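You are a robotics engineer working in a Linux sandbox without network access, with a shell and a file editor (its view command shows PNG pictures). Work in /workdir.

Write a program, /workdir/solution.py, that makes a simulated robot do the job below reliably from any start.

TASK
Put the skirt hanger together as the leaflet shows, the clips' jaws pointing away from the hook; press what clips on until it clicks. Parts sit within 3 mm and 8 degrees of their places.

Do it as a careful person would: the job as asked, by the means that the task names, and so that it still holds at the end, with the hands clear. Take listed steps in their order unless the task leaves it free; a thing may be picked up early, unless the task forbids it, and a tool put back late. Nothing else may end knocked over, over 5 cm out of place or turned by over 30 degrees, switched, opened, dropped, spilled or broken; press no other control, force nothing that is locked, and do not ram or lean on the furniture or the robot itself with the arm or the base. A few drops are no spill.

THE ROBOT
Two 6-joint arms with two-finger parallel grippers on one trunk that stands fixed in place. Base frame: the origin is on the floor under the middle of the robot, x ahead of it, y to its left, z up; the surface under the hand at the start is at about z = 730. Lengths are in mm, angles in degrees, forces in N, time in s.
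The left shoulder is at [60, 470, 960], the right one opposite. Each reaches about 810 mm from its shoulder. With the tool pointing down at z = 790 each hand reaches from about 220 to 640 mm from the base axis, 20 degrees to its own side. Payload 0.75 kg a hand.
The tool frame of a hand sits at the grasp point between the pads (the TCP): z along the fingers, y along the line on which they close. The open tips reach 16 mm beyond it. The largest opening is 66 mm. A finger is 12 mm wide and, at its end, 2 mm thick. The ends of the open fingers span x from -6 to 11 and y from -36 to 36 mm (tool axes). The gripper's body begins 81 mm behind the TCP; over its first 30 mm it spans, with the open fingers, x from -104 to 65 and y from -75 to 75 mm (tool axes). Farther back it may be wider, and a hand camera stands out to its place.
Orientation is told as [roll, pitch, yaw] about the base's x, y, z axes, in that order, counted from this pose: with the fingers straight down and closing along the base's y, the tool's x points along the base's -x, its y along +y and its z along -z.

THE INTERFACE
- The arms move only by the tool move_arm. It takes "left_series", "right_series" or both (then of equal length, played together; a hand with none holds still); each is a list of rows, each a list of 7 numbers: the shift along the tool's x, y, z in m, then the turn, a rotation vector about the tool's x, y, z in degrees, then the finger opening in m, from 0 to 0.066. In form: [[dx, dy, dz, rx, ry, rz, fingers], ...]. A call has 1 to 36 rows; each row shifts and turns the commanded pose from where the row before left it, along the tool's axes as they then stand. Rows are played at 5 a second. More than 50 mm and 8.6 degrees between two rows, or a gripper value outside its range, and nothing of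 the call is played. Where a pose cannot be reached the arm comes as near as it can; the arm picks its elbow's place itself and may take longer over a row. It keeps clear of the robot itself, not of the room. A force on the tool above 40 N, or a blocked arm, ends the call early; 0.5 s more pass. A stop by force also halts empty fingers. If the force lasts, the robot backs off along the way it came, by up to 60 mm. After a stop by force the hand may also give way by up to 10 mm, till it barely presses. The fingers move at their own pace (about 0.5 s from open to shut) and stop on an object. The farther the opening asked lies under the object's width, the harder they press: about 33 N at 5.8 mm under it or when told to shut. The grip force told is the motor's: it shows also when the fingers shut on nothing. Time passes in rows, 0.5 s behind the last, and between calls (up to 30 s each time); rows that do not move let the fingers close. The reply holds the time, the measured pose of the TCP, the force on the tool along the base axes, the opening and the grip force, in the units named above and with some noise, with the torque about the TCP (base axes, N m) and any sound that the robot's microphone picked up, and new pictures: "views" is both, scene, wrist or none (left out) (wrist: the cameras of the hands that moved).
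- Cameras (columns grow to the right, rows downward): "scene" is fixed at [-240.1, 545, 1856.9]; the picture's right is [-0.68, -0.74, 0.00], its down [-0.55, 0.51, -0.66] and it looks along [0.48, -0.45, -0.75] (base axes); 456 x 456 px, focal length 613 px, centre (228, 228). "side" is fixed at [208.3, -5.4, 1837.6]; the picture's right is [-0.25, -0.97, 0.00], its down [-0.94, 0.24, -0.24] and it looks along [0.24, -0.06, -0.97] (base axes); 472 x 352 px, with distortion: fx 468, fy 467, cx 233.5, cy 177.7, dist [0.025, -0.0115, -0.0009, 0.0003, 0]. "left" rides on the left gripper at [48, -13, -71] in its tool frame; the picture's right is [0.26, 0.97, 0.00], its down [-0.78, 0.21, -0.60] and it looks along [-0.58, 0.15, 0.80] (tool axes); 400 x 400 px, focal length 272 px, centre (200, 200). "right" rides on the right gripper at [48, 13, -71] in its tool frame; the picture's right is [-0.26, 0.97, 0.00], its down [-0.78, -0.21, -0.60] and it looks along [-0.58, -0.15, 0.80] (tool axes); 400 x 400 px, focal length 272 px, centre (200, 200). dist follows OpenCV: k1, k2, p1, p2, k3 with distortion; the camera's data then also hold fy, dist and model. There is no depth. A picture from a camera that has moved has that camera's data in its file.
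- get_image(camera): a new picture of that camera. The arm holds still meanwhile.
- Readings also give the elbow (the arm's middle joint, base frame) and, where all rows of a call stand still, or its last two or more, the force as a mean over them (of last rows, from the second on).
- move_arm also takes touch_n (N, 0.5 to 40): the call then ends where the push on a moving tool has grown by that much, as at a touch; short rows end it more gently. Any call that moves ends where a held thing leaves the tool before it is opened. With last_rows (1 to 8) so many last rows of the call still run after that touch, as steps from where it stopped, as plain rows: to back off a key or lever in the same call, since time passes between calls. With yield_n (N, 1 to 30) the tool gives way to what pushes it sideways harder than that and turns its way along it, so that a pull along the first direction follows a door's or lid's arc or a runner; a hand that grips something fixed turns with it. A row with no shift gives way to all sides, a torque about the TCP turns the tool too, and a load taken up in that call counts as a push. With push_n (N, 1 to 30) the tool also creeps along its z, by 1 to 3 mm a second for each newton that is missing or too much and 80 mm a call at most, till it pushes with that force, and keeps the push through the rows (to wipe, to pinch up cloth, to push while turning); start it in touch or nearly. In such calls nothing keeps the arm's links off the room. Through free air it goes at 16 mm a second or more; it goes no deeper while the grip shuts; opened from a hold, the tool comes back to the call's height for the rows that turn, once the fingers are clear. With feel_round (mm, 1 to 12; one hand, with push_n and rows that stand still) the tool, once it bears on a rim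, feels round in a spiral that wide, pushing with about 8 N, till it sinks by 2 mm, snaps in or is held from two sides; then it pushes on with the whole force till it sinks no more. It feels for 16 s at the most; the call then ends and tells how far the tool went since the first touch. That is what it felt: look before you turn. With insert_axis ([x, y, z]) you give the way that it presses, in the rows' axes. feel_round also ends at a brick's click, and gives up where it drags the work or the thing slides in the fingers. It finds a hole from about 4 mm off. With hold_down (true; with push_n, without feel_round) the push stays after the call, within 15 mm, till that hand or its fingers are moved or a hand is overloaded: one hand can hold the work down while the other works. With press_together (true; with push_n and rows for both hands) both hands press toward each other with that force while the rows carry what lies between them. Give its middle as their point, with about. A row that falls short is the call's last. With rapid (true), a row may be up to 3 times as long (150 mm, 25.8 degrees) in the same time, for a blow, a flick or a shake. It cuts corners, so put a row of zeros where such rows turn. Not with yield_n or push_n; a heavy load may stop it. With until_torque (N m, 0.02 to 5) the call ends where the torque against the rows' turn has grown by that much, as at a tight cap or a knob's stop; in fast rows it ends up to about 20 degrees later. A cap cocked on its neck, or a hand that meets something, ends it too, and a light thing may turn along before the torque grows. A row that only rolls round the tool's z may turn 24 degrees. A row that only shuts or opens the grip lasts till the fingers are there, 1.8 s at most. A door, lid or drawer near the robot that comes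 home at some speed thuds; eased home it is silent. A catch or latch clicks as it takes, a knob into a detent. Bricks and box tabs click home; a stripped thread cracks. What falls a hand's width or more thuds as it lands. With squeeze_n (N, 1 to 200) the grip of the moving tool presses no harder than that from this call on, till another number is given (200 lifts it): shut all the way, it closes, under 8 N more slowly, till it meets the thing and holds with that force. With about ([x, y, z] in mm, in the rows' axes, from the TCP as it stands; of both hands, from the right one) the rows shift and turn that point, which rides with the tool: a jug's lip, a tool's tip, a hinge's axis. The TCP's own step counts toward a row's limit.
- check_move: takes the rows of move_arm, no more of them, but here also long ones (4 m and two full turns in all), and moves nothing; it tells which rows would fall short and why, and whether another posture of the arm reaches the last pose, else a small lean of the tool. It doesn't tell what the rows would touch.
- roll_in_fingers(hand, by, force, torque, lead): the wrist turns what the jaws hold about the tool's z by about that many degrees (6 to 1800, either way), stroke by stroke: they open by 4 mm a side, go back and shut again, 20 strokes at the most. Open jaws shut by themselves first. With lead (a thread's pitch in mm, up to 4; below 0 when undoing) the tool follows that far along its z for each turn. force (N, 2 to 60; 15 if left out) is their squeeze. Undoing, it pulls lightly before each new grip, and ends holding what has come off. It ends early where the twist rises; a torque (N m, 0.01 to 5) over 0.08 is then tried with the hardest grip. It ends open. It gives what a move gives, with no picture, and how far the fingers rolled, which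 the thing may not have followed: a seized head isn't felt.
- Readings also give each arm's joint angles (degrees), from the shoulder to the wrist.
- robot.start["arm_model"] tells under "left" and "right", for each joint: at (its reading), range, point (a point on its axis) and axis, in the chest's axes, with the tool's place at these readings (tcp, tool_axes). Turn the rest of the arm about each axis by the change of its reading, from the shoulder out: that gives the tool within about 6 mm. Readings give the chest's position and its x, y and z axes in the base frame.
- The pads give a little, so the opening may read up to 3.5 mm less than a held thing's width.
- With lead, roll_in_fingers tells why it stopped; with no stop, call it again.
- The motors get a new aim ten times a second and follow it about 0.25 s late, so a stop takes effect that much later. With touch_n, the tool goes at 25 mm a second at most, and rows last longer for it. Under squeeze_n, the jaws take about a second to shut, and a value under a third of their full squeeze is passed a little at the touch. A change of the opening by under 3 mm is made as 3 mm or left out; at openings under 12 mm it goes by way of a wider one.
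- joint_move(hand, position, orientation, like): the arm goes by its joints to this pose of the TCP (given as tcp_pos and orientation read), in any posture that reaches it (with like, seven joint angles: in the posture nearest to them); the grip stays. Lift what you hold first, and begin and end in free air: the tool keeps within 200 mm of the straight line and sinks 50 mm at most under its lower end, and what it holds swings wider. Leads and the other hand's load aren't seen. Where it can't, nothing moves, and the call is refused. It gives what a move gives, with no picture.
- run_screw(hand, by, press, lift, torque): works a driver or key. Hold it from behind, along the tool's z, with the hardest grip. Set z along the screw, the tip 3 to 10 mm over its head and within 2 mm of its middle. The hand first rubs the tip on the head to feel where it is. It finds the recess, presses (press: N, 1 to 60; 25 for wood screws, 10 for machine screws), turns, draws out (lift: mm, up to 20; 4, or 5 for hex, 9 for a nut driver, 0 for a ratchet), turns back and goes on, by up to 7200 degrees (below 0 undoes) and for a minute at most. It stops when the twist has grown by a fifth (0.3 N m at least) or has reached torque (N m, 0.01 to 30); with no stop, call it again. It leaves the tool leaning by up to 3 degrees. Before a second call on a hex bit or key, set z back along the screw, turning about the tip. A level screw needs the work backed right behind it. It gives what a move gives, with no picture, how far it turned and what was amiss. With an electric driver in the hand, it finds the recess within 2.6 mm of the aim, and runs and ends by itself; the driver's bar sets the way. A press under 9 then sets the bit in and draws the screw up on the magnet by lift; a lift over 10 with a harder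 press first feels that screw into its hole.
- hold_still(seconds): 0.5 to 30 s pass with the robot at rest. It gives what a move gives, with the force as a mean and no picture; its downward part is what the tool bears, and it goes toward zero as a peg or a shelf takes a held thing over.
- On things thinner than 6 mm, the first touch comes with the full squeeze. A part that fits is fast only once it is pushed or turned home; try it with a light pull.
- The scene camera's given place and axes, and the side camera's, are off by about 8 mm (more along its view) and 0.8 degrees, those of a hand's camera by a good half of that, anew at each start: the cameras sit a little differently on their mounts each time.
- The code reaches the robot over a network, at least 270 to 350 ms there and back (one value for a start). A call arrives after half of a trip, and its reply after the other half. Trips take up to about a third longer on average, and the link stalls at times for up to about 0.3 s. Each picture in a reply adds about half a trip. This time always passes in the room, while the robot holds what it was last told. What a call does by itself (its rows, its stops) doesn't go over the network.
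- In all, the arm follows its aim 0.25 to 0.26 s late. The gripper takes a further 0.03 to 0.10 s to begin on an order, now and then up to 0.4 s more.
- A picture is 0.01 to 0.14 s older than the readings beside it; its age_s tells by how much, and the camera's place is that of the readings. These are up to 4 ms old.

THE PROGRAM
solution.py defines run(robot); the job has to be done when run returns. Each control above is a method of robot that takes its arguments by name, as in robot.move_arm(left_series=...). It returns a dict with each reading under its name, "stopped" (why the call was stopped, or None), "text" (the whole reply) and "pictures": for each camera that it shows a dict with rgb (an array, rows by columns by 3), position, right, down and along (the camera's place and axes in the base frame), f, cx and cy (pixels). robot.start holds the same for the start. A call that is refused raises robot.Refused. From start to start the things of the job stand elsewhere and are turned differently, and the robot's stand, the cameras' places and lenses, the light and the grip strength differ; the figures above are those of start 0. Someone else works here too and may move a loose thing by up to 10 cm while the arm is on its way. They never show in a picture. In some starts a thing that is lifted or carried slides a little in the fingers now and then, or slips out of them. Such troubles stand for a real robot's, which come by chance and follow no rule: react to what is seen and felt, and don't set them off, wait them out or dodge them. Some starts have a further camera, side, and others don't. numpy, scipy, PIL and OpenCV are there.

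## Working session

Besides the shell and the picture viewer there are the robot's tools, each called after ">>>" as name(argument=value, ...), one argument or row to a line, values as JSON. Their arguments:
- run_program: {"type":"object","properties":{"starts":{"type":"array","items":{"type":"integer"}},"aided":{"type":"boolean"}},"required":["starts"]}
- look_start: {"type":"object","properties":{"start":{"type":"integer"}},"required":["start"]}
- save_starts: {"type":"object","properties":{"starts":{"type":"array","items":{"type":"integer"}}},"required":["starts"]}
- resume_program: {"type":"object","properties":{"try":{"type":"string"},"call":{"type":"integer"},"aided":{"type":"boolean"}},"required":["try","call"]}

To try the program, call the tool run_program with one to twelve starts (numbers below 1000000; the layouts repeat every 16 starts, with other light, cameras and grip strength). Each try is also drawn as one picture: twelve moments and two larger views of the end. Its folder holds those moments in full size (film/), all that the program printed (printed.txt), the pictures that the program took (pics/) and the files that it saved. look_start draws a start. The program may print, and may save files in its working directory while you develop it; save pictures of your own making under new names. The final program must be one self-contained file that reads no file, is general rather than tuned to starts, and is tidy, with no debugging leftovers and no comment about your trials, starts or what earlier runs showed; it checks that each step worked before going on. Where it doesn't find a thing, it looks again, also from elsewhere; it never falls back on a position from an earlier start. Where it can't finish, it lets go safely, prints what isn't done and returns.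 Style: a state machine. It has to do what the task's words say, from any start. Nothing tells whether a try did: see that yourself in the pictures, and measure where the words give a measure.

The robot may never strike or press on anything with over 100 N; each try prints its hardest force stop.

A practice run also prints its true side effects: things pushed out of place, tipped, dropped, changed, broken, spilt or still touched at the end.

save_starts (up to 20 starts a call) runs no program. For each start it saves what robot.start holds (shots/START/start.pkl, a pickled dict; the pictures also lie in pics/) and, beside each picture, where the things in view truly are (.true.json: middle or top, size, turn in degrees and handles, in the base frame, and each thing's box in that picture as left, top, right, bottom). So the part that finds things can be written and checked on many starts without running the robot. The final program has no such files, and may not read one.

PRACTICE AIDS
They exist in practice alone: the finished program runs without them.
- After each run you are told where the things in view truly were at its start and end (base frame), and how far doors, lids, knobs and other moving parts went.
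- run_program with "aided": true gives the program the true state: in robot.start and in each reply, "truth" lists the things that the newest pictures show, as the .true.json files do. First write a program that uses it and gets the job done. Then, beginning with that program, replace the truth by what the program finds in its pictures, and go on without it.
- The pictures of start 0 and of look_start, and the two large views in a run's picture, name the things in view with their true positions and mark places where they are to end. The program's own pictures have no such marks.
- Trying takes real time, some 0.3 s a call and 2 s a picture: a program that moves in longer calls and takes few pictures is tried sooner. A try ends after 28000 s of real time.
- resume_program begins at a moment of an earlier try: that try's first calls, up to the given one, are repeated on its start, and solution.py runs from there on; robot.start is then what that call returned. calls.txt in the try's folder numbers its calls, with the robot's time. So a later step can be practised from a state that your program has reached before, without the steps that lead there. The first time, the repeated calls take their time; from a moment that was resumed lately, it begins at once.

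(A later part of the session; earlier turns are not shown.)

```bash
cd /workdir; cat src/h_job.py
```

```text
# ---------------------------------------------------------------------------- the job


class Job(Work):
    """The state machine: each state is a method that returns the next one."""
    PATIENCE = 200  # states for one step

    def __init__(self, robot):
        super().__init__(robot)
        self.checkpoint = self.set_up  # where the work goes on after a setback
        self.resume = self.touch_table  # where it goes on after the frame has been brought back
        self.lane = self.home = self.area = None
        self.part, self.leads = None, []  # where the next part is thought to lie, and where else it may
        self.astray = self.located = False
        self.effort = self.looks = self.tries = self.presses = self.pushes = 0

    def run(self):
        state = self.set_up
        while state:
            log("STATE", state.__name__, STEPS[self.done % len(STEPS)][0])
            self.effort += 1
            try:
                state = self.give_up() if self.effort > self.PATIENCE else state()
            except (Setback, self.robot.Refused):
                log("SETBACK", WHERE())
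                state = self.recover

    # ------------------------------------------------------------------------ getting ready

    def set_up(self):
        """Calibrate the arms in turn, until both have seen the frame in one place."""
        lays = {}
        for arm in self.arms:
            arm.resume()
        for arm in (self.right, self.left) * 3:
            if arm in lays and self.tie(arm, lays[arm]):
                self.checkpoint, self.effort = self.map_table, 0
                return self.map_table
            if not self.locate(arm, 2 if arm in lays else 6):
                break
            lays[arm] = len(self.lays) - 1
        self.effort += 80
        return self.set_up

    def map_table(self):
        """Find the trays and the parts, and a place between the trays where both arms reach the frame."""
        right, left = self.survey(self.right, -430), self.survey(self.left, 240)
        trays = [plan.layer(GREEN, TRAY) > 0.5 for plan in (right, left)]
        right_ys, left_ys = (Plan.Y[tray.sum(1) > 40, 0] for tray in trays)
        if not (len(right_ys) and len(left_ys)):
            self.effort += 80
            return self.map_table
        far = Plan.X[0, trays[0].sum(0) > 40].max()
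        self.lane = (right_ys.max() + left_ys.min()) / 2
        self.home = flat(370, np.clip(-110, right_ys.max() + 175, left_ys.min() - 168), TABLE, -90)
        self.area = ((Plan.Y > right_ys.min() - 100) & (Plan.Y < left_ys.max() + 100)
                     & (Plan.X < far + np.where(Plan.Y < right_ys.max(), 70, 10)))
        for arm, ys in ((self.right, right_ys), (self.left, left_ys)):
            arm.berth, arm.wall, arm.leaflet = ys.mean(), right_ys.min() - 165, (far + 15, right_ys.max() + 20)
        log("trays", right_ys[[0, -1]], left_ys[[0, -1]], far)
        for name, kind in KINDS.items():
            count = sum(n == name for n, _ in STEPS)
            known = [act(T, corners) for n, T in self.lying if KINDS[n].stuff == kind.stuff
                     for *_, corners in SHAPES[n].blocks]
            found = (left if name in STAGES else right).spot(SHAPES[name], kind.stuff, kind.lying, kind.top,
                                                             kind.period, count, self.area, known)
            self.loose[name] = sorted((T for score, T in found if score > 0.3), key=lambda T: -apart(T, self.home))
            log(name, [(round(float(s), 2), P(T)) for s, T in found])
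        self.checkpoint, self.effort = self.find_frame, 0
        return self.bring_frame

    def find_frame(self):
        """Look for the frame all over the table, with a hand that is free."""
        free = [arm for arm in self.arms if not arm.laden]
        self.located = self.locate(self.right if self.right in free and self.effort < 100 else free[0], 2)
        self.effort += 6 if self.located else 80
        return self.bring_frame if self.located else self.find_frame

    def bring_frame(self):
        """Drag the frame to its place, unless the held part's target is still in reach."""
        laden = self.right.laden or self.left.laden
        if laden and self.reaches(self.arm, self.arm.tool, self.target @ self.move.grasp):
            return self.carry
        slack = 3 if self.touches and not laden else 1
        if apart(self.frame, self.home) > 10 * slack or abs(wrap(yaw_of(self.frame) - yaw_of(self.home))) > 5 * slack:
            return self.bring_frame if self.drag_frame(self.frame_way(self.home, self.lane)) else self.find_frame
        return self.carry if laden else self.resume

    def touch_table(self):
        """Feel how high the table is for each hand."""
        for arm in self.arms:
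            self.other(arm).park()
            point = act(self.frame, (-70 * arm.side, 0, 0))
            arm.opening = OPEN
            arm.travel(arm.over(point, arm.bearing(point), 90), look=True)
            if not self.see_frame(arm, (3, 3, 2, 0.5, 0.5, 1)):
                return self.find_frame
            for x, y in ((-95, -40), (-40, 30)):
                self.sound(arm, act(levelled(self.frame, TABLE), (x * arm.side, y, 0)))
            log("error", arm.error)
        self.checkpoint, self.located, self.effort = self.search, False, 0
        mark(self, "ready")
        return self.choose

    # ------------------------------------------------------------------------ taking a part

    def choose(self):
        """Decide which part is next. One that has gone astray comes first, since it may be in the way."""
        if self.done == len(STEPS):
            return self.finish
        loose, grasp = self.loose[self.name], pinch(self.kind.point, self.kind.yaw)
        if loose and not self.leads and not self.astray:
            loose[:] = sorted(loose, key=lambda T: min(5, self.room(T @ grasp, self.kind.width)))
            self.leads = [loose.pop()]
        if not self.leads:
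            return self.search
        self.part = self.leads.pop()
        return self.inspect

    def search(self):
        """Look for the part: first around where it was last, then over each third of the table."""
        kind, rounds = self.kind, self.looks % 4
        self.looks += 1
        self.astray &= rounds < 3
        if rounds == 0 and self.part is not None:
            plan = self.look_around(self.nearest(self.part), self.part[:3, 3])
        else:
            sides = [(self.right, -430), (self.right, -160), (self.left, 240)]
            plan = self.survey(*sides[::-1 if self.name in STAGES else 1][rounds - 1])
            self.effort += 8
        known = [act(T, corners) for name, T in self.placed + self.lying if KINDS[name].stuff == kind.stuff
                 for *_, corners in SHAPES[name].blocks]
        found = plan.spot(self.shape, kind.stuff, TRAY + 3, kind.top, kind.period, 3, self.area, known)
        self.leads = [T for score, T in found[::-1] if score > max(0.4, 0.7 * found[0][0])]
        log("found", [(round(float(s), 2), P(T)) for s, T in found])
        return self.choose

    def inspect(self):
        """Find the part's exact pose from near by, and decide which hand takes it and how."""
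        part, move = self.part, None
        for look in range(3):
            move = self.route(part) if tilt_of(part) < 5 else None
            arm = move.arm if move else self.nearest(part)
            point = act(part, self.kind.point)
            self.other(arm).park()
            arm.opening = OPEN
            if move:
                part = move.source
                log("move", arm.name, move.cost, P(move.source), P(move.grasp), move.final)
                goal = self.lookout(arm, raised(levelled(part, part[2, 3]) @ move.grasp, 32))
            else:
                goal = arm.over(point + rot(UP * arm.bearing(point)) @ (20, 0, 0), arm.bearing(point), 60)
            if goal is None:
                return self.choose
            arm.travel(goal, look=True)
            view, others = arm.view(), [(self.hanger, self.frame)]
            fit = self.fit_lying(view, part, others)
            log("inspect", fit.share, fit.seen, P(fit.pose), TRUE(self.name, fit.pose))
            if fit.share < 0.55 or fit.seen < 30 or self.is_placed(fit.pose):
                return self.choose
            if self.pushes < 3 and self.miss(fit.pose)[0] < 2.5 and tilt_of(fit.pose) < 20:
                self.move = self.route(self.frame @ self.seat)
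                return self.check if self.move else self.find_frame
            change, flattened = inv(part) @ fit.pose, self.flatten(view, fit.pose, others)
            part = fit.pose if flattened is None else flattened
            self.find_rim(view, part)
            room = self.room(part @ move.grasp, move.width) if move else np.inf
            log("level", P(part), flattened is not None, room, len(self.rim))
            if np.linalg.norm(change[:2, 3]) < 6 and np.linalg.norm(rotvec(change[:3, :3])) < 20 and (look or room > 3):
                break
        else:
            move = None
        self.part = part
        self.loose[self.name] = [T for T in self.loose[self.name] if apart(T, part) > 10]
        cramped = room < 3 and apart(part, self.frame @ self.stage) > 15
        if flattened is None or not move or cramped or self.fumbles % 3 == 2:
            move = self.rescue(part)
            log("RESCUE", move and (move.arm.name, round(move.cost), P(move.source @ move.grasp), move.width,
                                    P(move.target), P(move.target @ move.grasp)))
            if not move:
                return self.choose
            self.part = move.source
            self.other(move.arm).park()
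            move.arm.opening = OPEN
            move.arm.travel(raised(move.source @ move.grasp, 35))
        self.move = move
        return self.pick

    def is_placed(self, part):
        return any(name == self.name and apart(T, part) < 8 and tilt_of(part) < 10 for name, T in self.placed)

    def pick(self):
        """Take the part, and note how it sits in the fingers."""
        arm, grasp, width = self.arm, self.move.grasp, self.move.width
        goal = self.part @ grasp
        bottom, top = self.shape.heights(self.part)
        arm.opening = min(OPEN, width + 2 * np.clip(self.room(goal, width) - 1.5, 3.5, 7.5))
        arm.go(raised(goal, 25), step=20)
        self.fumbles += 1
        arm.descend(goal, min(20, top - act(goal, TIP)[2] + 3))
        log("at", untwist(inv(goal) @ arm.tool), arm.force, arm.opening)
        arm.grip(0, look=True)
        log("grip", arm.width, arm.force)
        if not width - 3.5 < arm.width < width + 1.2:
            log("WIDTH", arm.width)
            return self.recover
        off = untwist(pose(-TIP) @ inv(arm.tool) @ goal @ pose(TIP))
        part = arm.tool @ pose(TIP) @ twist(off * (1, 0, 1, 0, 1, 0)) @ pose(-TIP) @ inv(grasp)
        self.appears = inv(arm.tool) @ part
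        for _ in range(2):
            fit = self.fit_held(self.appears)
            self.appears = inv(arm.tool) @ fit.pose
        if self.move.final and self.name == "clip":
            if self.fit_held(self.appears @ flat(0, 1.8, 0, 180), 2).share > fit.share:
                log("FLIPPED")
                return self.recover
        off = untwist(pose(-TIP) @ self.appears @ inv(part) @ arm.tool @ pose(TIP))
        log("appears", off, fit.share)
        self.held = flat(*TIP, off[5]) @ pose(-TIP) @ inv(arm.tool) @ part
        self.taken = self.held, self.appears
        self.leads, self.astray = [], False
        self.fumbles = self.tries = self.looks = self.presses = self.pushes = 0
        self.left.heard = self.right.heard = ""
        arm.hang = arm.tool[2, 3] - bottom + (6 if tilt_of(self.part) > 20 else 0)
        return self.lift

    def lift(self):
        """Lift the part. If it is caught on the hanger and takes that along, put it down again."""
        arm, start = self.arm, self.arm.tool
        on_seat = self.miss(self.part)[0] < 15 or not self.move.final and apart(self.part, self.frame) < 170
        arm.lift(25, look=on_seat)
        if on_seat and self.frame_is_gone(arm, [(self.shape, arm.tool @ self.held)]):
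            log("CAUGHT")
            arm.go(start, step=4, free=False)
            self.let_go(12)
            self.resume, self.fumbles, self.astray = self.search, 1, True
            return self.find_frame
        return self.carry

    # ------------------------------------------------------------------------ putting it in its place

    def carry(self):
        """Bring the part near its place, and look at both."""
        arm, expected = self.arm, self.target
        if not self.reaches(arm, arm.tool, self.over_target(0)):
            return self.set_aside
        self.other(arm).park()
        goal = self.lookout(arm, self.over_target(self.hover()), self.kind.aside)
        if apart(arm.tool, self.over_target(0)) < 20:
            arm.go(goal, step=12, look=True, free=False)
        else:
            arm.travel(goal, look=True)
        if not self.holding():
            return self.dropped
        seen, located, self.located = self.see_held(), self.located, False
        others = [(self.shape, arm.tool @ self.held)]
        if self.frame_is_gone(arm, others) and not located:
            return self.find_frame
        if apart(expected, self.target) > 12:
            return self.carry
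        if not self.move.final:
            return self.lay_down
        if self.name not in ("clip", "marker"):
            others += [(SHAPES[name], T) for name, T in self.placed]
            self.see_frame(arm, (1, 1, 0.1, 0.07, 0.07, 0.4), pose(act(arm.tool, (30, 0, 40))), others, SHAPES["frame"])
        return self.insert if seen else self.set_aside

    def set_aside(self):
        """Choose a place where the held part can be laid down and taken anew."""
        part = self.arm.tool @ self.held
        move = self.easiest(self.asides(self.arm, part, inv(self.held), self.move.width, 0, list(self.rests(part))))
        self.move = move or self.move._replace(target=inv(self.frame) @ levelled(part, LOW - 15), final=False)
        return self.carry if move else self.lay_down

    def lay_down(self):
        arm = self.arm
        arm.go(self.over_target(max(15, self.hover())))
        arm.settle(self.over_target(15), 2)
        arm.go(self.over_target(-1), step=4, free=False)
        log("laid", self.standing())
        up = np.eye(3)[np.abs(self.target[2, :3]).argmax()]
        centre = self.target @ pose(self.shape.centre)
        fallen = pose(centre[:3, 3], rot(righting(centre, up * np.sign(centre[2, :3]))) @ centre[:3, :3])
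        fallen = fallen @ pose(-self.shape.centre)
        self.part = raised(fallen, self.shape.heights(self.target)[0] - self.shape.heights(fallen)[0])
        self.leads, self.astray = [self.part], True
        self.let_go(12)
        return self.choose

    def insert(self):
        """Lower the part onto its seat. Each further try aims a little farther off."""
        arm, kind = self.arm, self.kind
        spread = min(1.3, 0.25 * max(0, self.tries - 1))
        offset = flat(*self.random.normal(size=2) * spread, 0, self.random.normal() * 0.25 * spread)
        arm.go(self.over_target(self.hover(), offset), step=20)
        for _ in range(6):
            arm.go(self.over_target(kind.rim + 4, offset), step=6)
            miss = self.standing() - untwist(offset)
            if np.hypot(miss[0], miss[1]) + max(kind.span) * np.radians(abs(miss[5])) < 0.9:
                break
        log("hover", self.standing(), HOVER(self))
        arm.go(self.over_target(max(-2, kind.rim - 6), offset), step=1.5, free=False)
        log("probe", self.standing(), arm.force)
        limit = kind.on + min(1.5, 0.3 * self.tries)
        if self.standing()[2] < max(kind.rim - 2, limit + 2):
            arm.go(self.over_target(-2, offset), step=2, free=False)
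            log("down", self.standing(), arm.force)
        return self.press if self.standing()[2] < limit else self.retry

    def press(self):
        """Press the part home and let go of it, unless it still stands too high or has yet to click."""
        self.part, self.astray = self.target, True
        for _ in range(2 * (self.name == "marker")):
            if abs(self.standing()[1]) > 0.7:
                self.arm.go(self.over_target(self.standing()[2] + 0.5), free=False)
                log("slid", self.standing(), self.arm.force)
        self.presses += 1
        self.press_on(min(30, 18 + 6 * self.presses) if self.kind.clicks else 6)
        if not self.clicked() and (self.standing()[2] > self.kind.on or self.kind.clicks and self.presses < 3):
            return self.retry
        log("IN", self.name, self.tries)
        self.let_go(7)
        return self.check

    def retry(self):
        """Lift the part off what it has missed."""
        self.tries += 1
        self.arm.lift(self.hover() - self.standing()[2], look=True)
        if not self.holding():
            return self.dropped
        return self.carry if self.tries < 10 else self.set_aside

    def push_home(self):
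        """Press on the part with the tips of the shut fingers."""
        arm = self.arm
        self.pushes += 1
        goal = self.target @ pose((0, self.kind.middle, self.kind.top), self.move.grasp[:3, :3]) @ pose(-TIP)
        arm.opening = 0
        arm.go(raised(goal, 20))
        arm.settle(raised(goal, 6), 1.2)
        arm.go(goal, step=2, free=False)
        self.press_on(min(30, 18 + 6 * self.pushes) if self.kind.clicks else 9)
        arm.lift(20)
        arm.opening = OPEN
        return self.check

    def press_on(self, limit):
        """Press ever harder, until it clicks or the force has reached the limit."""
        arm, command = self.arm, self.arm.command
        for _ in range(round(limit / 6)):
            if not self.clicked():
                arm.bear_down(6)
                log("press", self.standing(), arm.force)
        arm.play([command])

    def let_go(self, play):
        arm = self.arm
        arm.hang = None
        arm.grip(arm.width + play)
        arm.lift(20)
        arm.opening = OPEN

    def check(self):
        """See that the part is on its seat, and that it has clicked if it clips on."""
        arm, located, self.located = self.arm, self.located, False
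        self.other(arm).park()
        goal = self.lookout(arm, raised(self.target @ self.move.grasp, 32))
        (arm.go if apart(arm.tool, self.target) < 60 else arm.travel)(goal, look=True)
        if self.frame_is_gone(arm, [(self.shape, self.target)]) and not located:
            self.resume = self.check
            return self.find_frame
        fit = self.fit_lying(arm.view(), self.target, attempts=0 if self.clicked() else 30)
        log("CHECK", self.name, fit.share, untwist(inv(self.target) @ fit.pose), TRUE(self.name, self.target))
        beside, above = self.miss(fit.pose)
        in_place = fit.share > 0.45 and beside < 3.5
        if not self.clicked() and (self.kind.clicks or not in_place or above > 2 + self.kind.rim / 2):
            self.part, self.astray = self.target, True
            self.pushes += 3 * (not in_place)
            return self.push_home if self.pushes < 3 else self.search
        self.done += 1
        self.hanger = hanger_shape(self.done)
        self.part, self.leads, self.astray = None, [], False
        self.effort = self.looks = self.pushes = 0
        self.left.heard = self.right.heard = ""
        mark(self, self.done)
        return self.choose

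    # ------------------------------------------------------------------------ setbacks and the end

    def dropped(self):
        """The fingers have lost the part."""
        log("DROPPED", P(self.arm.tool @ self.held))
        self.part, self.astray = levelled(self.arm.tool @ self.held, TRAY), True
        self.let_go(self.move.width + 10)
        return self.check if self.move.final and apart(self.part, self.target) < 10 else self.search

    def recover(self):
        """Get the hands clear after a stop or a bad grasp, and go on from what they hold."""
        for arm in self.arms:
            if not arm.laden and arm.tool[2, 3] < CLEAR - 20:
                self.astray = self.move is not None
                arm.grip(arm.width + 8)
                arm.lift(30)
            if not arm.laden:
                arm.opening = OPEN
        if not (self.left.laden or self.right.laden):
            return self.check if self.clicked() and self.move and self.move.final else self.checkpoint
        self.arm.grip(0)
        if not self.holding():
            return self.dropped
        self.arm.lift(max(5, LOW + self.arm.hang - self.arm.tool[2, 3]))
        return self.bring_frame

    def give_up(self):
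        """Put down what is held, and tell what is left to do."""
        print("Not done:", ", ".join(name for name, _ in STEPS[self.done:]) or "moving the hands away")
        for arm in self.arms:
            with suppress(Setback, self.robot.Refused):
                if arm.laden:
                    arm.go(raised(arm.tool, TABLE + arm.hang - arm.tool[2, 3]), step=5, free=False, touch_n=8)
            with suppress(Setback, self.robot.Refused):
                arm.hang = None
                arm.grip(arm.width + 15)
                arm.park()

    def finish(self):
        self.checkpoint = self.finish
        for arm in self.arms:
            arm.park()
        print("The hanger is assembled.")


def run(robot):
    Job(robot).run()
```

```bash
cd /workdir; cat src/g_work.py
```

```text
# ---------------------------------------------------------------------------- the parts and their ways

# stuff, lying, top: what a part looks like, at what height it is laid out, and how tall it is.
# period: the turn after which it is the same again.
# point, yaw, width: where and how turned the fingers' ends take it for its seat, and how wide it is there.
# play: how far from that point it may be taken just to be moved.
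# ahead: how far the hand moves toward its camera's side to look straight down on what has to fit.
# aside, high: how far sideways, and how high over the table, the part is held to see the seat past it.
# rim, on: how high above its seat the part is when it just touches what it goes onto, and at most when it has gone on.
# middle, span: its holes or the ends of its slot lie at middle - span and middle + span.
# clicks: whether it clips on.
Kind = namedtuple("Kind", "stuff lying top period point yaw width play ahead aside high rim on middle span clicks")
KINDS = {
    "bar": Kind(STEEL, TRAY + 8, 5.4, 180, (0, 0, -1.5), 0, 11.8, (25, 0), 106, 18, 38, 13.1, 3.8, 0, (135, 0), False),
    "strip": Kind(BROWN, TRAY + 8, 8.8, 180, (0, 0, 2.5), 90, 18, (0, 25), -28, 22, 33, 7.4, 3.8, 0, (0, 60), True),
    "clip": Kind(PINK, TRAY, 17.5, 360, (0, 0.9, 4), 0, 47, (0, 11), -20, 0, 32, 10.5, 5, 10.5, (12, 0), True),
    "hook": Kind(DARK, TRAY + 8, 7, 360, (0, -43, 2), 90, 54, (0, 0), -28, 0, 33, 13.4, 6, -43, (16, 0), False),
    "plate": Kind(BROWN, TRAY, 8.6, 180, (0, 0, 2.5), 0, 23.8, (18, 0), -20, 28, 34, 5.2, 3.3, 0, (16, 0), True),
    "marker": Kind(YELLOW, TRAY, 16.8, 180, (0, 0, 7), 90, 25.7, (0, 0), -22, 0, 37, 11.8, 6, 0, (0, 10), True),
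    "cap": Kind(DARK, TRAY, 14, 30, (0, 0, 4), 0, 21.7, (0, 0), -25, 0, 32, 7.8, 4.7, 0, (0, 0), True)}

# The leaflet's steps: each part and its seat on the frame.
STEPS = ([("bar", flat(0, y, 7.6)) for y in BAR_YS]
         + [("strip", flat(k * LEG_X, BAR_YS[1], 13)) for k in (1, -1)]
         + [("clip", flat(k * CLIP_X, y - 10.5, 2.5)) for y in BAR_YS for k in (-1, 1)]
         + [("hook", flat(0, RAIL_Y + 43, 7.8)), ("plate", flat(0, RAIL_Y, 16)), ("marker", flat(0, 114, 4.2))]
         + [("cap", flat(k * LEG_X, RAIL_Y, 7.8)) for k in (-1, 1)])

# Where a part is laid down to be taken anew: the long ones on the frame, where both hands reach, the others beside it.
STAGES = {"bar": flat(0, -54, 7.6), "strip": flat(-111, BAR_YS[1], 13)}
ASIDE = flat(85, 148, 0, 90)

# An arm takes a part at the source with a grasp and brings it to a target on the frame, which is its seat if final.
Move = namedtuple("Move", "cost arm source grasp width target final")


def hanger_shape(count):
    """The frame after so many steps. Until the plate holds it, the hook droops and is no guide to the frame's place."""
    shape, droop = frame_shape(), pose((0, -32, 0), rot((-7, 0, 0))) @ pose((0, 32, 0))
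    for k, (name, seat) in enumerate(STEPS[:count], 1):
        fast = name != "hook" or k < count
        shape.add(SHAPES[name], seat if fast else seat @ droop, fast)
    return shape


class Work(Bench):
    """What is known of the parts, how the next one can be moved, and how it is seen."""

    def __init__(self, robot):
        super().__init__(robot)
        self.done = 0
        self.loose = {name: [] for name in KINDS}
        self.move = self.held = self.appears = self.taken = None
        self.rim, self.fumbles = np.zeros((0, 3)), 0

    @property
    def name(self):
        return STEPS[self.done][0]

    @property
    def seat(self):
        return STEPS[self.done][1]

    @property
    def stage(self):
        return STAGES.get(self.name, ASIDE)

    @property
    def kind(self):
        return KINDS[self.name]

    @property
    def shape(self):
        return SHAPES[self.name]

    @property
    def arm(self):
        return self.move.arm

    @property
    def target(self):
        return self.frame @ self.move.target

    @property
    def placed(self):
        return [(name, self.frame @ seat) for name, seat in STEPS[:self.done]]

    @property
    def lying(self):
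        return [(name, T) for name, poses in self.loose.items() for T in poses]

    def nearest(self, part):
        return min(self.arms, key=lambda arm: np.linalg.norm(part[:3, 3] - arm.chain.points[1]))

    # ------------------------------------------------------------------------ choosing moves

    def reaches(self, arm, start, goal):
        """Tells whether the arm can carry a part from one pose of its tool to another."""
        begin, end = (raised(T, LOW + 20 - T[2, 3]) for T in (start, goal))
        return (arm.joints(goal, margin=3) is not None and arm.joints(begin) is not None
                and arm.line(arm.joints(begin), end, level=True) is not None)

    def lookout(self, arm, tool, aside=0.0):
        """The tool's pose shifted so that the camera looks straight down on the part's place, as far as it reaches."""
        along = unit(tool[:3, 0] * (1, 1, 0))
        ahead = self.kind.ahead - 36 * (tool[:3, 2] @ along)
        goals = (pose(along * shift + np.cross(along, UP) * aside * arm.side) @ tool for shift in (ahead, 0.6 * ahead))
        return next((T for T in goals if arm.joints(raised(T, CLEAR - T[2, 3]), margin=4) is not None
                     and arm.joints(T, margin=4) is not None), tool)

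    def room(self, tool, width):
        """How far the fingers may stand off a part on each side before they meet something."""
        near = [act(inv(tool) @ T, SHAPES[name].points) for name, T in self.lying if 8 < apart(T, tool) < 160]
        x, y, z = np.vstack([*near, act(inv(tool), self.rim), act(inv(tool) @ self.frame, self.hanger.points)]).T
        up = TIP[2] - z
        beside = (up > -1) & (x > -3 - 0.36 * up) & (x < 11 + 0.2 * up)
        return (np.abs(y) - 2.1 - 0.44 * up)[beside].min(initial=99) - width / 2

    def cramp(self, tool, width):
        """The cost of a grasp for want of room. After bad grasps, chance has a say so that another one is tried."""
        return 4 * max(0, 5 - self.room(tool, width)) + 12 * self.fumbles * self.random.random()

    def easiest(self, moves):
        return next((m for m in sorted(moves, key=lambda m: m.cost)
                     if self.reaches(m.arm, m.source @ m.grasp, self.frame @ m.target @ m.grasp)), None)

    def level_move(self, arm, source, target, final):
        """The easiest way for an arm to take the upright part from a pose to a place on the frame, or None."""
        kind, moves = self.kind, []
        spins = [flat(0, 0, 0, spin) for spin in range(0, 360, kind.period)]

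        def strains(poses, base, grasp):
            qs = [(T, arm.joints(base @ T @ grasp)) for T in poses]
            return [(T, 2 * max(0, 12 - arm.chain.margin(q)) + 0.02 * abs(q[5])) for T, q in qs if q is not None]

        def poor_view(tool):
            return 0.4 * max(0, abs(kind.ahead) - 20 - apart(self.lookout(arm, raised(tool, 25)), tool))

        for turn, lean in product((0, 180)[:1 + (len(spins) < 3)], (0, 8, -8, 16, -16, 24, -24, 32)):
            grasp = pinch(kind.point, kind.yaw + turn, lean)
            starts = [(T, cost + self.cramp(T @ grasp, kind.width))
                      for T, cost in strains([source @ spin for spin in spins], np.eye(4), grasp)]
            goals = [(T, cost + poor_view(self.frame @ T @ grasp))
                     for T, cost in strains([target @ spin for spin in spins], self.frame, grasp)]
            moves += [Move(abs(lean) + a + b, arm, start, grasp, kind.width, goal, final)
                      for (start, a), (goal, b) in product(starts, goals)]
        return self.easiest(moves)

    def route(self, source):
        """The first move on the upright part's easiest way to its seat, or None."""
        stage, moves = self.frame @ self.stage, []
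        for arm in self.arms:
            moves.append(self.level_move(arm, source, self.seat, True))
            if self.name in STAGES and apart(source, stage) > 30:
                first = self.level_move(arm, source, self.stage, False)
                second = first and self.level_move(self.other(arm), stage, self.seat, True)
                moves.append(second and first._replace(cost=12 + 0.2 * first.cost + second.cost))
        return min(filter(None, moves), key=lambda m: m.cost, default=None)

    def holds(self, part):
        """Grasps of the part however it lies, each with the width between the pads and a cost."""
        size, play = self.shape.size, np.array([*self.kind.play, 0])
        middle = np.array([*self.kind.point[:2], size[2] / 2])
        up = part[2, :3]
        for axis, sense, shift, depth in product(np.eye(3), (1, -1), (0, 1, -1), (0.75, 0.1, -0.25)):
            if size @ axis > 56 or abs(up @ axis) > 0.55 or shift and not np.cross(play, axis).any():
                continue
            down = unit(axis * (up @ axis) - up)
            half = (size / 2 / np.maximum(np.abs(down), 0.01)).min()
            axes = np.c_[np.cross(sense * axis, down), sense * axis, down]
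            for lean in (0, 20, -20, 38, -38) if half * (1 + depth) > 5 else ():
                tips = middle + shift * play + down * (depth * half - 0.06 * abs(lean))
                grasp = pose(tips, axes @ rot((0, lean, 0))) @ pose(-TIP)
                yield grasp, size @ axis, self.cramp(part @ grasp, size @ axis) + 8 * (abs(shift) + 0.75 - depth)

    def rests(self, part):
        """Poses at the stage from which the part falls upright, or onto a face nearer to that, each with a cost."""
        size = self.shape.size
        for up in np.vstack([np.eye(3), -np.eye(3)]):
            turn, tall = righting(part, up), size @ np.abs(up)
            angle = np.linalg.norm(turn) if part[2, :3] @ up > -0.7 else np.inf
            wide = size @ np.abs(np.cross(up, unit(turn) @ part[:3, :3]))
            for short in (0, min(angle, np.degrees(np.arctan2(wide, tall)) - 18)) if angle < 180 else ():
                heading = yaw_of(pose(R=rot(turn)) @ part)
                R = rot(unit(turn) * (angle - max(0, short))) @ part[:3, :3]
                for spin in range(0, 360, 180 if size.max() > 100 else 45):
                    T = pose(R=rot(UP * (spin - heading)) @ R) @ pose(-self.shape.centre)
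                    yield self.stage @ raised(T, -self.shape.heights(T)[0]), (1 - up[2]) * (40 + tall) + 0.3 * short

    def asides(self, arm, source, grasp, width, cost, rests):
        """The moves that bring the part with a grasp to one of the rests."""
        tilts = [(target, price, 180 - tilt_of(target @ grasp)) for target, price in rests]
        cost += 0.01 * (180 - tilt_of(source @ grasp)) ** 2
        return [Move(cost + price + 0.01 * tilt ** 2, arm, source, grasp, width, target, False)
                for target, price, tilt in tilts if tilt < 48]

    def rescue(self, part):
        """The easiest way to lay aside a part that lies askew, has tumbled or is hemmed in, or None."""
        if self.kind.period < 90:
            part = part @ flat(0, 0, 0, np.degrees(np.arctan2(-part[2, 0], part[2, 1])))
        rests = list(self.rests(part))
        return self.easiest(move for grasp, width, cost in self.holds(part) for arm in self.arms
                            if arm.joints(part @ grasp, margin=4) is not None
                            for move in self.asides(arm, part, grasp, width, cost, rests))

    # ------------------------------------------------------------------------ seeing the part

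    def fit_lying(self, view, guess, others=(), attempts=80):
        """Fit the part near a guess: level if that will do, else tilted, else tumbled. It may lie either way round."""
        shape, random = self.shape, self.random
        centre, length = pose(shape.centre), shape.size[:2].max()
        along = np.eye(3)[shape.size[:2].argmax()]
        turns = {"clip": (0, 180), "marker": (0, 90), "cap": range(0, 180, 30)}.get(self.name, (0,))
        level = pose(act(guess, shape.centre), rot(righting(guess, UP)) @ guess[:3, :3])

        def merit(fit):
            return fit.share - 0.1 * ramp(tilt_of(fit.pose), 3, 6)

        best = max((view.fit(shape, guess @ centre @ flat(0, 0, 0, turn) @ inv(centre), (5, 5, 3, 0.7, 0.7, 4),
                             pose(act(guess, self.kind.point)), others) for turn in turns[:2]), key=merit)
        seen = best.seen
        for attempt in range(attempts):
            if merit(best) > (0.86 if attempt < 16 else 0.72):
                break
            tilts = np.where(along, 15, min(20, 1200 / length)) * (1, 1, 0) * (attempt >= 16)
            roll = random.uniform(-180, 180) if attempt >= 32 and (length < 100 or attempt % 4 == 0) else 0
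            R = rot(UP * random.choice(turns)) @ rot(random.normal(size=3) * tilts) @ rot(along * roll)
            middle = level @ pose(random.normal(size=3) * (3 + along * length / 18), R)
            sight = unit(view.camera[:3, 3] - middle[:3, 3])
            rise = TABLE + random.uniform(0, 13) - shape.heights(middle @ inv(centre))[0]
            middle = pose(sight * rise / sight[2]) @ middle
            fit = view.fit(shape, middle @ inv(centre), (6, 6, 5, *(0.7 + tilts / 2 + 5 * UP)), middle, others)
            if merit(fit) > merit(best) + 0.03 and fit.seen > 0.6 * seen and -6 < shape.heights(fit.pose)[0] - TABLE < 28:
                best = fit
        spin = yaw_of(inv(guess) @ best.pose) if self.name == "cap" else 0
        return best._replace(pose=best.pose @ flat(0, 0, 0, -spin))

    def flatten(self, view, part, others):
        """The part's pose if it lies flat and upright, or None."""
        if tilt_of(part) > min(5, 630 / self.shape.size.max()):
            return None
        floor = min(TABLE, TRAY, self.kind.lying, self.frame[2, 3] + self.stage[2, 3], key=lambda z: abs(z - part[2, 3]))
        return view.fit(self.shape, levelled(part, 0.35 * floor + 0.65 * part[2, 3]), (2, 2, 0.1, 0.1, 0.1, 1),
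                        pose(act(view.camera, (0, 0, 90))), others).pose

    def find_rim(self, view, part):
        """Take note of a tray's rim near the part: it is where the green ends."""
        xs, ys = (part[k, 3] + np.arange(-70, 71, 2) for k in (0, 1))
        cells = np.dstack([*np.meshgrid(xs, ys), np.full((71, 71), TRAY_RIM)])
        points = act(inv(view.camera), cells)
        uv = view.pixels(points)
        shown = view.shows(points) & (view.sample(view.covered([act(part, self.shape.corners)], 3), uv) == 0)
        green = (shown & (view.sample(view.looks_like(GREEN), uv) > 0.5)).astype(np.uint8)
        tray = np.zeros_like(green)
        if green.sum() > 60:
            cv2.fillConvexPoly(tray, cv2.convexHull(cv2.findNonZero(green)), 1)
        outside = (shown & (tray == 0)).astype(np.uint8)
        self.rim = cells[cv2.dilate(outside, np.ones((5, 5), np.uint8)) & tray > 0]

    def miss(self, part):
        """How far beside and how far above their seats the holes of the part are."""
        holes = np.outer((-1, 1), (*self.kind.span, 0)) + (0, self.kind.middle, 0)
        seen = act(inv(self.frame @ self.seat) @ part, holes)
        off = min((seen[::k] - holes for k in (1, -1)[:1 + (self.kind.period < 360)]), key=np.linalg.norm)
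        return np.abs(off[:, :2]).max(), off[:, 2].max()

    def fit_held(self, guess, slack=1.0):
        arm = self.arm
        return arm.view().fit(self.shape, arm.tool @ guess, np.array((1.5, 0.5, 1.5, 0.4, 1.5, 0.5)) * slack,
                              arm.tool @ pose(TIP))

    def holding(self):
        return self.arm.width > self.move.width - 5

    def see_held(self):
        """Take note of how far the part has slid since it was taken. Tells whether it was seen."""
        fit = self.fit_held(self.appears)
        if fit.share < 0.7:
            fit = max(fit, self.fit_held(self.appears, 4), key=lambda f: f.share)
        if fit.share < 0.45:
            log("UNSEEN", fit.share)
            return False
        self.appears = inv(self.arm.tool) @ fit.pose
        sight = pose(TIP - 3 * UP, rot((0, -27, 0)))
        slide = untwist(inv(sight) @ self.appears @ inv(self.taken[1]) @ sight)
        log("held", fit.share, fit.seen, slide, self.arm.width)
        slide *= np.abs(slide) > (0.7, 0.7, 2, 1.5, 0.8, 1)
        self.held = sight @ twist(slide) @ inv(sight) @ self.taken[0]
        return True

    def over_target(self, height, offset=np.eye(4)):
        """The tool's pose that has the held part so high over its target."""
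        return raised(self.target @ offset, height) @ inv(self.held)

    def hover(self):
        """How high over its target the held part is clear of the hanger."""
        return self.kind.high - self.shape.heights(self.move.target)[0]

    def standing(self):
        """The held part's pose in its target's frame, taken at the fingers."""
        point = pose((*self.kind.point[:2], 0))
        return untwist(inv(self.target @ point) @ self.arm.tool @ self.held @ point)

    def clicked(self):
        return any(sound in arm.heard for arm in self.arms for sound in ("snap", "click"))
```

```bash
cd /workdir; cat src/e_arm.py
```

```text
# ---------------------------------------------------------------------------- arms

JOINTS = [0, 1, 3, 4, 5, 6]
OPEN = 66.0
CLEAR = TABLE + 75  # the empty hand travels at this height
LOW = TABLE + 38  # what it carries stays above this height
TRUNK_FRONT = 188.0
HAND_HULL = np.array([(65, 0, -90), (12, 77, -90), (12, -77, -90), (-14, 77, -90), (-14, -77, -90), (-104, 20, -105),
                      (-104, -20, -105), (0, 45, 0), (0, -45, 0)])
TIP = np.array([3.8, 0.0, 15.7])


def pinch(point, yaw, lean=0.0):
    """The tool's pose that brings the middle of the fingers' ends to a point."""
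    return pose(point, hand(yaw, lean)) @ pose(-TIP)


def euler(angles):
    return rot((0, 0, angles[2])) @ rot((0, angles[1], 0)) @ rot((angles[0], 0, 0)) @ HAND_DOWN


def euler_of(R):
    R = R @ HAND_DOWN
    return [float(a) for a in np.degrees([np.arctan2(R[2, 1], R[2, 2]), -np.arcsin(R[2, 0]),
                                          np.arctan2(R[1, 0], R[0, 0])])]


class Chain:
    """An arm's kinematics as its motors read it."""

    def __init__(self, model, chest):
        self.at, self.limits = np.array(model["at"])[JOINTS], np.array(model["range"])[JOINTS]
        self.points = act(chest, np.array(model["point"])[JOINTS])
        self.axes = unit(np.array(model["axis"])[JOINTS]) @ chest[:3, :3].T
        u, _, v = np.linalg.svd(np.array(model["tool_axes"]).T)
        self.tool = chest @ pose(model["tcp"], u @ v)

    def forward(self, q, jacobian=False):
        """The tool's pose, and how it shifts (mm) and turns (degrees) per degree of each joint."""
        R, t, points, axes = np.eye(3), np.zeros(3), [], []
        for point, axis, angle in zip(self.points, self.axes, q - self.at):
            points.append(R @ point + t)
            axes.append(R @ axis)
            turn = rot(axes[-1] * angle)
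            R, t = turn @ R, turn @ (t - points[-1]) + points[-1]
        T = pose(t, R) @ self.tool
        if not jacobian:
            return T
        return T, np.vstack([np.radians(np.cross(axes, T[:3, 3] - points)).T, np.transpose(axes)])

    def inverse(self, goal, q):
        """Joint angles near q that give the goal, or None."""
        scale = np.array([1, 1, 1, 3.5, 3.5, 3.5])
        for _ in range(25):
            T, J = self.forward(q, True)
            miss = np.r_[goal[:3, 3] - T[:3, 3], rotvec(goal[:3, :3] @ T[:3, :3].T)] * scale
            if np.linalg.norm(miss) < 0.02:
                return q
            J = J * scale[:, None]
            step = np.linalg.solve(J.T @ J + 0.003 * np.eye(6), J.T @ miss)
            q = q + step * min(1, 25 / np.abs(step).max())
        return None

    def solve(self, goal):
        """Joint angles for the goal with the elbow up and the wrist unflipped, or None."""
        wrist = act(goal, (0, 0, -200)) - self.points[1]
        distance, across = np.linalg.norm(wrist), np.linalg.norm(wrist[:2])
        if not 230 < distance < 592:
            return None
        bend = np.degrees(np.arccos(distance / 606))
        slope = np.degrees(np.arctan2(wrist[2], across))
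        bearing = np.degrees(np.arctan2(wrist[1], wrist[0]))
        q = np.array([bearing * self.axes[0, 2], 78.7 - slope - bend, 11.3 + 2 * bend, 0, 90 + slope - bend, 0])
        rest = rotvec(self.forward(q)[:3, :3].T @ goal[:3, :3])[2]
        q[5] = rest * np.sign(self.axes[5] @ self.tool[:3, 2])
        q = self.inverse(goal, q)
        if q is not None:
            q[5] = wrap(q[5])
        return q

    def margin(self, q):
        """Degrees to the nearest joint limit, to a straight elbow or to a straight wrist."""
        return min((q - self.limits[:, 0]).min(), (self.limits[:, 1] - q).min(), q[2] - 33, q[4] - 8)


class Setback(Exception):
    """A move was stopped, or is out of reach."""


class Arm:
    """An arm that is commanded in true poses: it makes up for its readings' errors and for its joints' friction."""
    SLACK = np.array([0.35, 0.6, 0.45, 0.2, 0.15, 0.25])
    SAG = np.array([0.0, 0.7, 0.3, 0.0, 0.05, 0.0])
    GRAIN = np.array([0.04, 0.06, 0.08, 0.2, 0.2, 0.2])
    STIFFNESS = np.array([0.75, 4.0, 3.4, 0.18, 0.65, 0.18])  # N m per degree

    def __init__(self, robot, name):
        self.robot, self.name, start = robot, name, robot.start
        self.side = 1 if name == "left" else -1
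        self.chain = Chain(start["arm_model"][name], pose(start["chest position"], np.array(start["chest axes"]).T))
        self.error = np.zeros(13)
        self.drawn_mount = pose((48, -12.7 * self.side, -71.1),
                                rot((-31.18, -24.0, 72.42) if name == "left" else (-25.7, -33.39, 100.81)))
        self.mount, self.mount_fits = self.drawn_mount, []
        self.white = table_white(start["pictures"][name]["rgb"])
        self.opening, self.hang, self.heard = OPEN, None, ""
        self.berth, self.wall, self.leaflet = 380.0 * self.side, -np.inf, (np.inf, 0.0)
        self.sag, self.slack = self.SAG, self.SLACK
        self.read(start)
        self.command = self.q

    def read(self, reply):
        self.reply = reply
        self.measured = pose(reply[self.name + "_tcp_pos"], euler(reply[self.name + "_orientation"]))
        q = np.array(reply[self.name + "_joint angles"])[JOINTS]
        exact = self.chain.inverse(self.measured, q)
        self.q = q if exact is None else exact
        self.width = reply[self.name + "_grip_width"]
        self.force = np.array(reply[self.name + "_ft_force"])
        self.heard += str(reply.get("heard", ""))

    def true_pose(self, q, error=None):
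        error = self.error if error is None else error
        return pose(error[6:9]) @ self.chain.forward(q + error[:6])

    def camera_pose(self, q, error=None):
        error = self.error if error is None else error
        slide = unit(self.mount[:3, 3] - TIP) * error[12]
        return self.true_pose(q, error) @ pose(slide, rot(error[9:12])) @ self.mount

    @property
    def tool(self):
        return self.true_pose(self.q)

    @property
    def laden(self):
        return self.hang is not None

    def collides(self, tool):
        """Tells whether the hand would meet the table, the wall on the right or the leaning leaflet."""
        x, y, z = act(tool, HAND_HULL).T
        return (z[:-2].min() < TABLE + 27 or y.min() < self.wall
                or ((x - 0.47 * (z - TABLE) > self.leaflet[0]) & (y > self.leaflet[1])).any())

    def joints(self, goal, near=None, margin=1.5):
        """The readings at which the tool truly has the goal pose, or None if it is out of reach."""
        if self.collides(goal):
            return None
        goal = pose(-self.error[6:9]) @ goal
        q = self.chain.solve(goal) if near is None else self.chain.inverse(goal, near + self.error[:6])
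        if q is None or self.chain.margin(q - self.error[:6]) < margin:
            return None
        q = q - self.error[:6]
        x, _, z = act(self.chain.forward(q), HAND_HULL).T
        return None if ((z < 930) & (x < TRUNK_FRONT)).any() else q

    def line(self, begin, goal, step=35.0, level=False):
        """Joint angles along a straight line, one set a row, or None. If level, what is held does not tilt on the way."""
        end = self.joints(goal)
        if end is None:
            return None
        origin = self.true_pose(begin)
        turn = np.abs(end - begin)[[0, 3, 4, 5]].sum()
        count = int(max(np.linalg.norm((goal - origin)[:3, 3]) / step, turn / 7.5)) + 1
        parts = np.arange(1, count + 1) / count
        axes = [self.true_pose(begin + f * (end - begin))[:3, :3] for f in parts]
        if level:
            swing = sum(yaw_of(b @ a.T) for a, b in zip([origin[:3, :3]] + axes, axes))
            swing += wrap(yaw_of(goal @ inv(origin)) - swing)
            rest = rotvec(origin[:3, :3].T @ rot(-UP * swing) @ goal[:3, :3])
            axes = [rot(UP * swing * f) @ origin[:3, :3] @ rot(rest * f) for f in parts]
        line = [begin]
        for f, R in zip(parts, axes):
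            near = line[-1] if level else begin + f * (end - begin)
            q = self.joints(pose(origin[:3, 3] + f * (goal - origin)[:3, 3], R), near, 0)
            strays = q is None or np.abs(q - near).max() > 20
            if strays and level:
                return None
            line.append(near if strays else q)
        return line[1:]

    def aims(self, path):
        """The commands that make the joints follow a path despite their friction, and each joint's last sense."""
        aims, q, aim, sense = [], self.q, self.command, np.zeros(6)
        for goal in path:
            moves = np.abs(goal - q) > self.GRAIN
            sense = np.where(moves, np.sign(goal - q), sense)
            aim = np.where(sense == 0, aim, goal - self.sag + sense * self.slack)
            q = np.where(moves, goal, q)
            aims.append(aim)
        return aims, sense

    def play(self, aims, rest=1, look=False, **options):
        """Send joint commands as rows, and then rest rows that stand still."""
        rows, reached, q = [], [], self.command
        for aim in list(aims) + [None] * rest:
            aim = q if aim is None else aim
            row = untwist(inv(self.chain.forward(q)) @ self.chain.forward(aim))
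            parts = int(max(np.linalg.norm(row[:3]) / 45, np.linalg.norm(row[3:]) / 8)) + 1
            for f in np.arange(1, parts + 1) / parts:
                reached.append(q + f * (aim - q))
            q = aim
        for a, b in zip([self.command] + reached, reached):
            row = untwist(inv(self.chain.forward(a)) @ self.chain.forward(b))
            rows.append([*(row[:3] / 1000).tolist(), *row[3:].tolist(), self.opening / 1000])
        for first in range(0, len(rows), 36):
            last = min(first + 36, len(rows))
            if look and last == len(rows):
                options["views"] = "wrist"
            self.read(self.robot.move_arm(**{self.name + "_series": rows[first:last]}, **options))
            self.command = reached[last - 1]
            if self.reply["stopped"] or any("out of reach" in key for key in self.reply):
                self.resume()
                raise Setback

    def resume(self):
        """Command the arm to where it is, so that its command is known."""
        aim = self.q - self.sag
        T = self.chain.forward(aim)
        self.read(self.robot.joint_move(hand=self.name, position=T[:3, 3].tolist(), orientation=euler_of(T[:3, :3]),
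                                        like=np.insert(aim, 2, 0).tolist()))
        self.command = aim

    def go(self, *goals, step=35.0, free=True, **options):
        """Go through the goals. In free air, what the joints fall short by tells how they sag and rub."""
        path = [self.q]
        for goal in goals:
            line = self.line(path[-1], goal, step, self.laden)
            if line is None:
                raise Setback
            path += line
        aims, sense = self.aims(path[1:])
        self.play(aims, **options)
        if free:
            miss = np.clip(self.q - path[-1], -1, 1) * np.abs(sense)
            self.sag = self.sag + 0.5 * miss
            self.slack = np.clip(self.slack - 0.3 * sense * miss, 0.3 * self.SLACK, 2.5 * self.SLACK)

    def is_at(self, goal, within):
        return np.linalg.norm((self.tool - goal)[:3, 3] * (1, 1, 0.8)) < within

    def settle(self, goal, within):
        """Go to a goal in free air, and again while the hand has come to rest too far off it."""
        for _ in range(3):
            self.go(goal, step=8)
            if self.is_at(goal, within):
                break

    def descend(self, goal, height):
        """Come down to the goal from so high above it, between the planes of the pads."""
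        for _ in range(3):
            self.settle(pose(unit(UP - goal[:3, 1] * goal[2, 1]) * height) @ goal, 1.5)
            self.go(goal, step=6, free=False)
            if self.is_at(goal, 2):
                break
        if self.tool[2, 3] > goal[2, 3] + 3:
            raise Setback

    def lift(self, height, **options):
        goal = raised(self.tool, height)
        for _ in range(2):
            self.go(goal, step=6, **options)
            if self.tool[2, 3] > goal[2, 3] - 3:
                break

    def bear_down(self, force):
        """Press straight down by so many newtons more, or less."""
        lever = np.degrees(self.chain.forward(self.q, True)[1][2]) / 1000
        steps = int(abs(force) / 3) + 1
        self.play([self.command - lever * force / self.STIFFNESS * (k + 1) / steps for k in range(steps)], 2)

    def grip(self, opening, **options):
        self.opening = float(np.clip(opening, 0, OPEN))
        self.play([], rest=3, **options)

    def travel(self, goal, **options):
        """Go to the goal by a way that stays above everything on the table."""
        if goal is None:
            raise Setback
        here, level = self.tool, LOW + self.hang if self.laden else CLEAR
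        stops = [raised(T, level - T[2, 3]) for T in (here, goal) if T[2, 3] < level - 2]
        self.go(*(stops if apart(here, goal) > 15 else []), goal, **options)

    def park(self):
        """Make way for the other arm."""
        goal = pose((300, 380 * self.side, 930), hand(-20 * self.side))
        if self.laden:
            goal = pose((380, self.berth, LOW + self.hang + 3), self.tool[:3, :3])
        if apart(self.tool, goal) > 25:
            self.travel(goal)

    def over(self, point, yaw, height, lean=0.0):
        """A pose in reach that points the fingers at a place from some way off, as upright as may be."""
        across = unit(np.cross(point - self.chain.points[1], UP))
        for tilt in (0, 10, 20, 30, -10, 40):
            R = rot(across * tilt) @ hand(yaw, lean)
            T = pose(point - R[:, 2] * height, R)
            if self.joints(T) is not None and self.joints(raised(T, max(0, CLEAR - T[2, 3]))) is not None:
                return T
        return None

    def bearing(self, point):
        """The yaw at which the hand is not twisted when it is over a point."""
        return np.degrees(np.arctan2(*(point - self.chain.points[1])[1::-1]))

    def look(self):
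        self.play([], look=True)

    def picture(self):
        if self.name not in self.reply.get("pictures", {}):
            self.look()
        return self.reply["pictures"][self.name]

    def view(self):
        """What the hand's camera sees now."""
        view = View(self.picture(), self.camera_pose(self.q), self.white)
        view.mask_fingers(self.tool, self.width)
        return view

    def find_mount(self):
        """Find how the camera sits on the hand, from the open fingers in its picture."""
        view = View(self.picture(), np.eye(4), self.white)
        fit = view.fit(finger_shape(self.width), inv(self.drawn_mount), (3.2, 3.2, 6, 0.35, 0.35, 0.35), np.eye(4))
        if fit.share > 0.75:
            self.mount_fits.append(untwist(fit.pose @ self.drawn_mount))
            self.mount = self.drawn_mount @ inv(twist(np.median(self.mount_fits, axis=0)))
```

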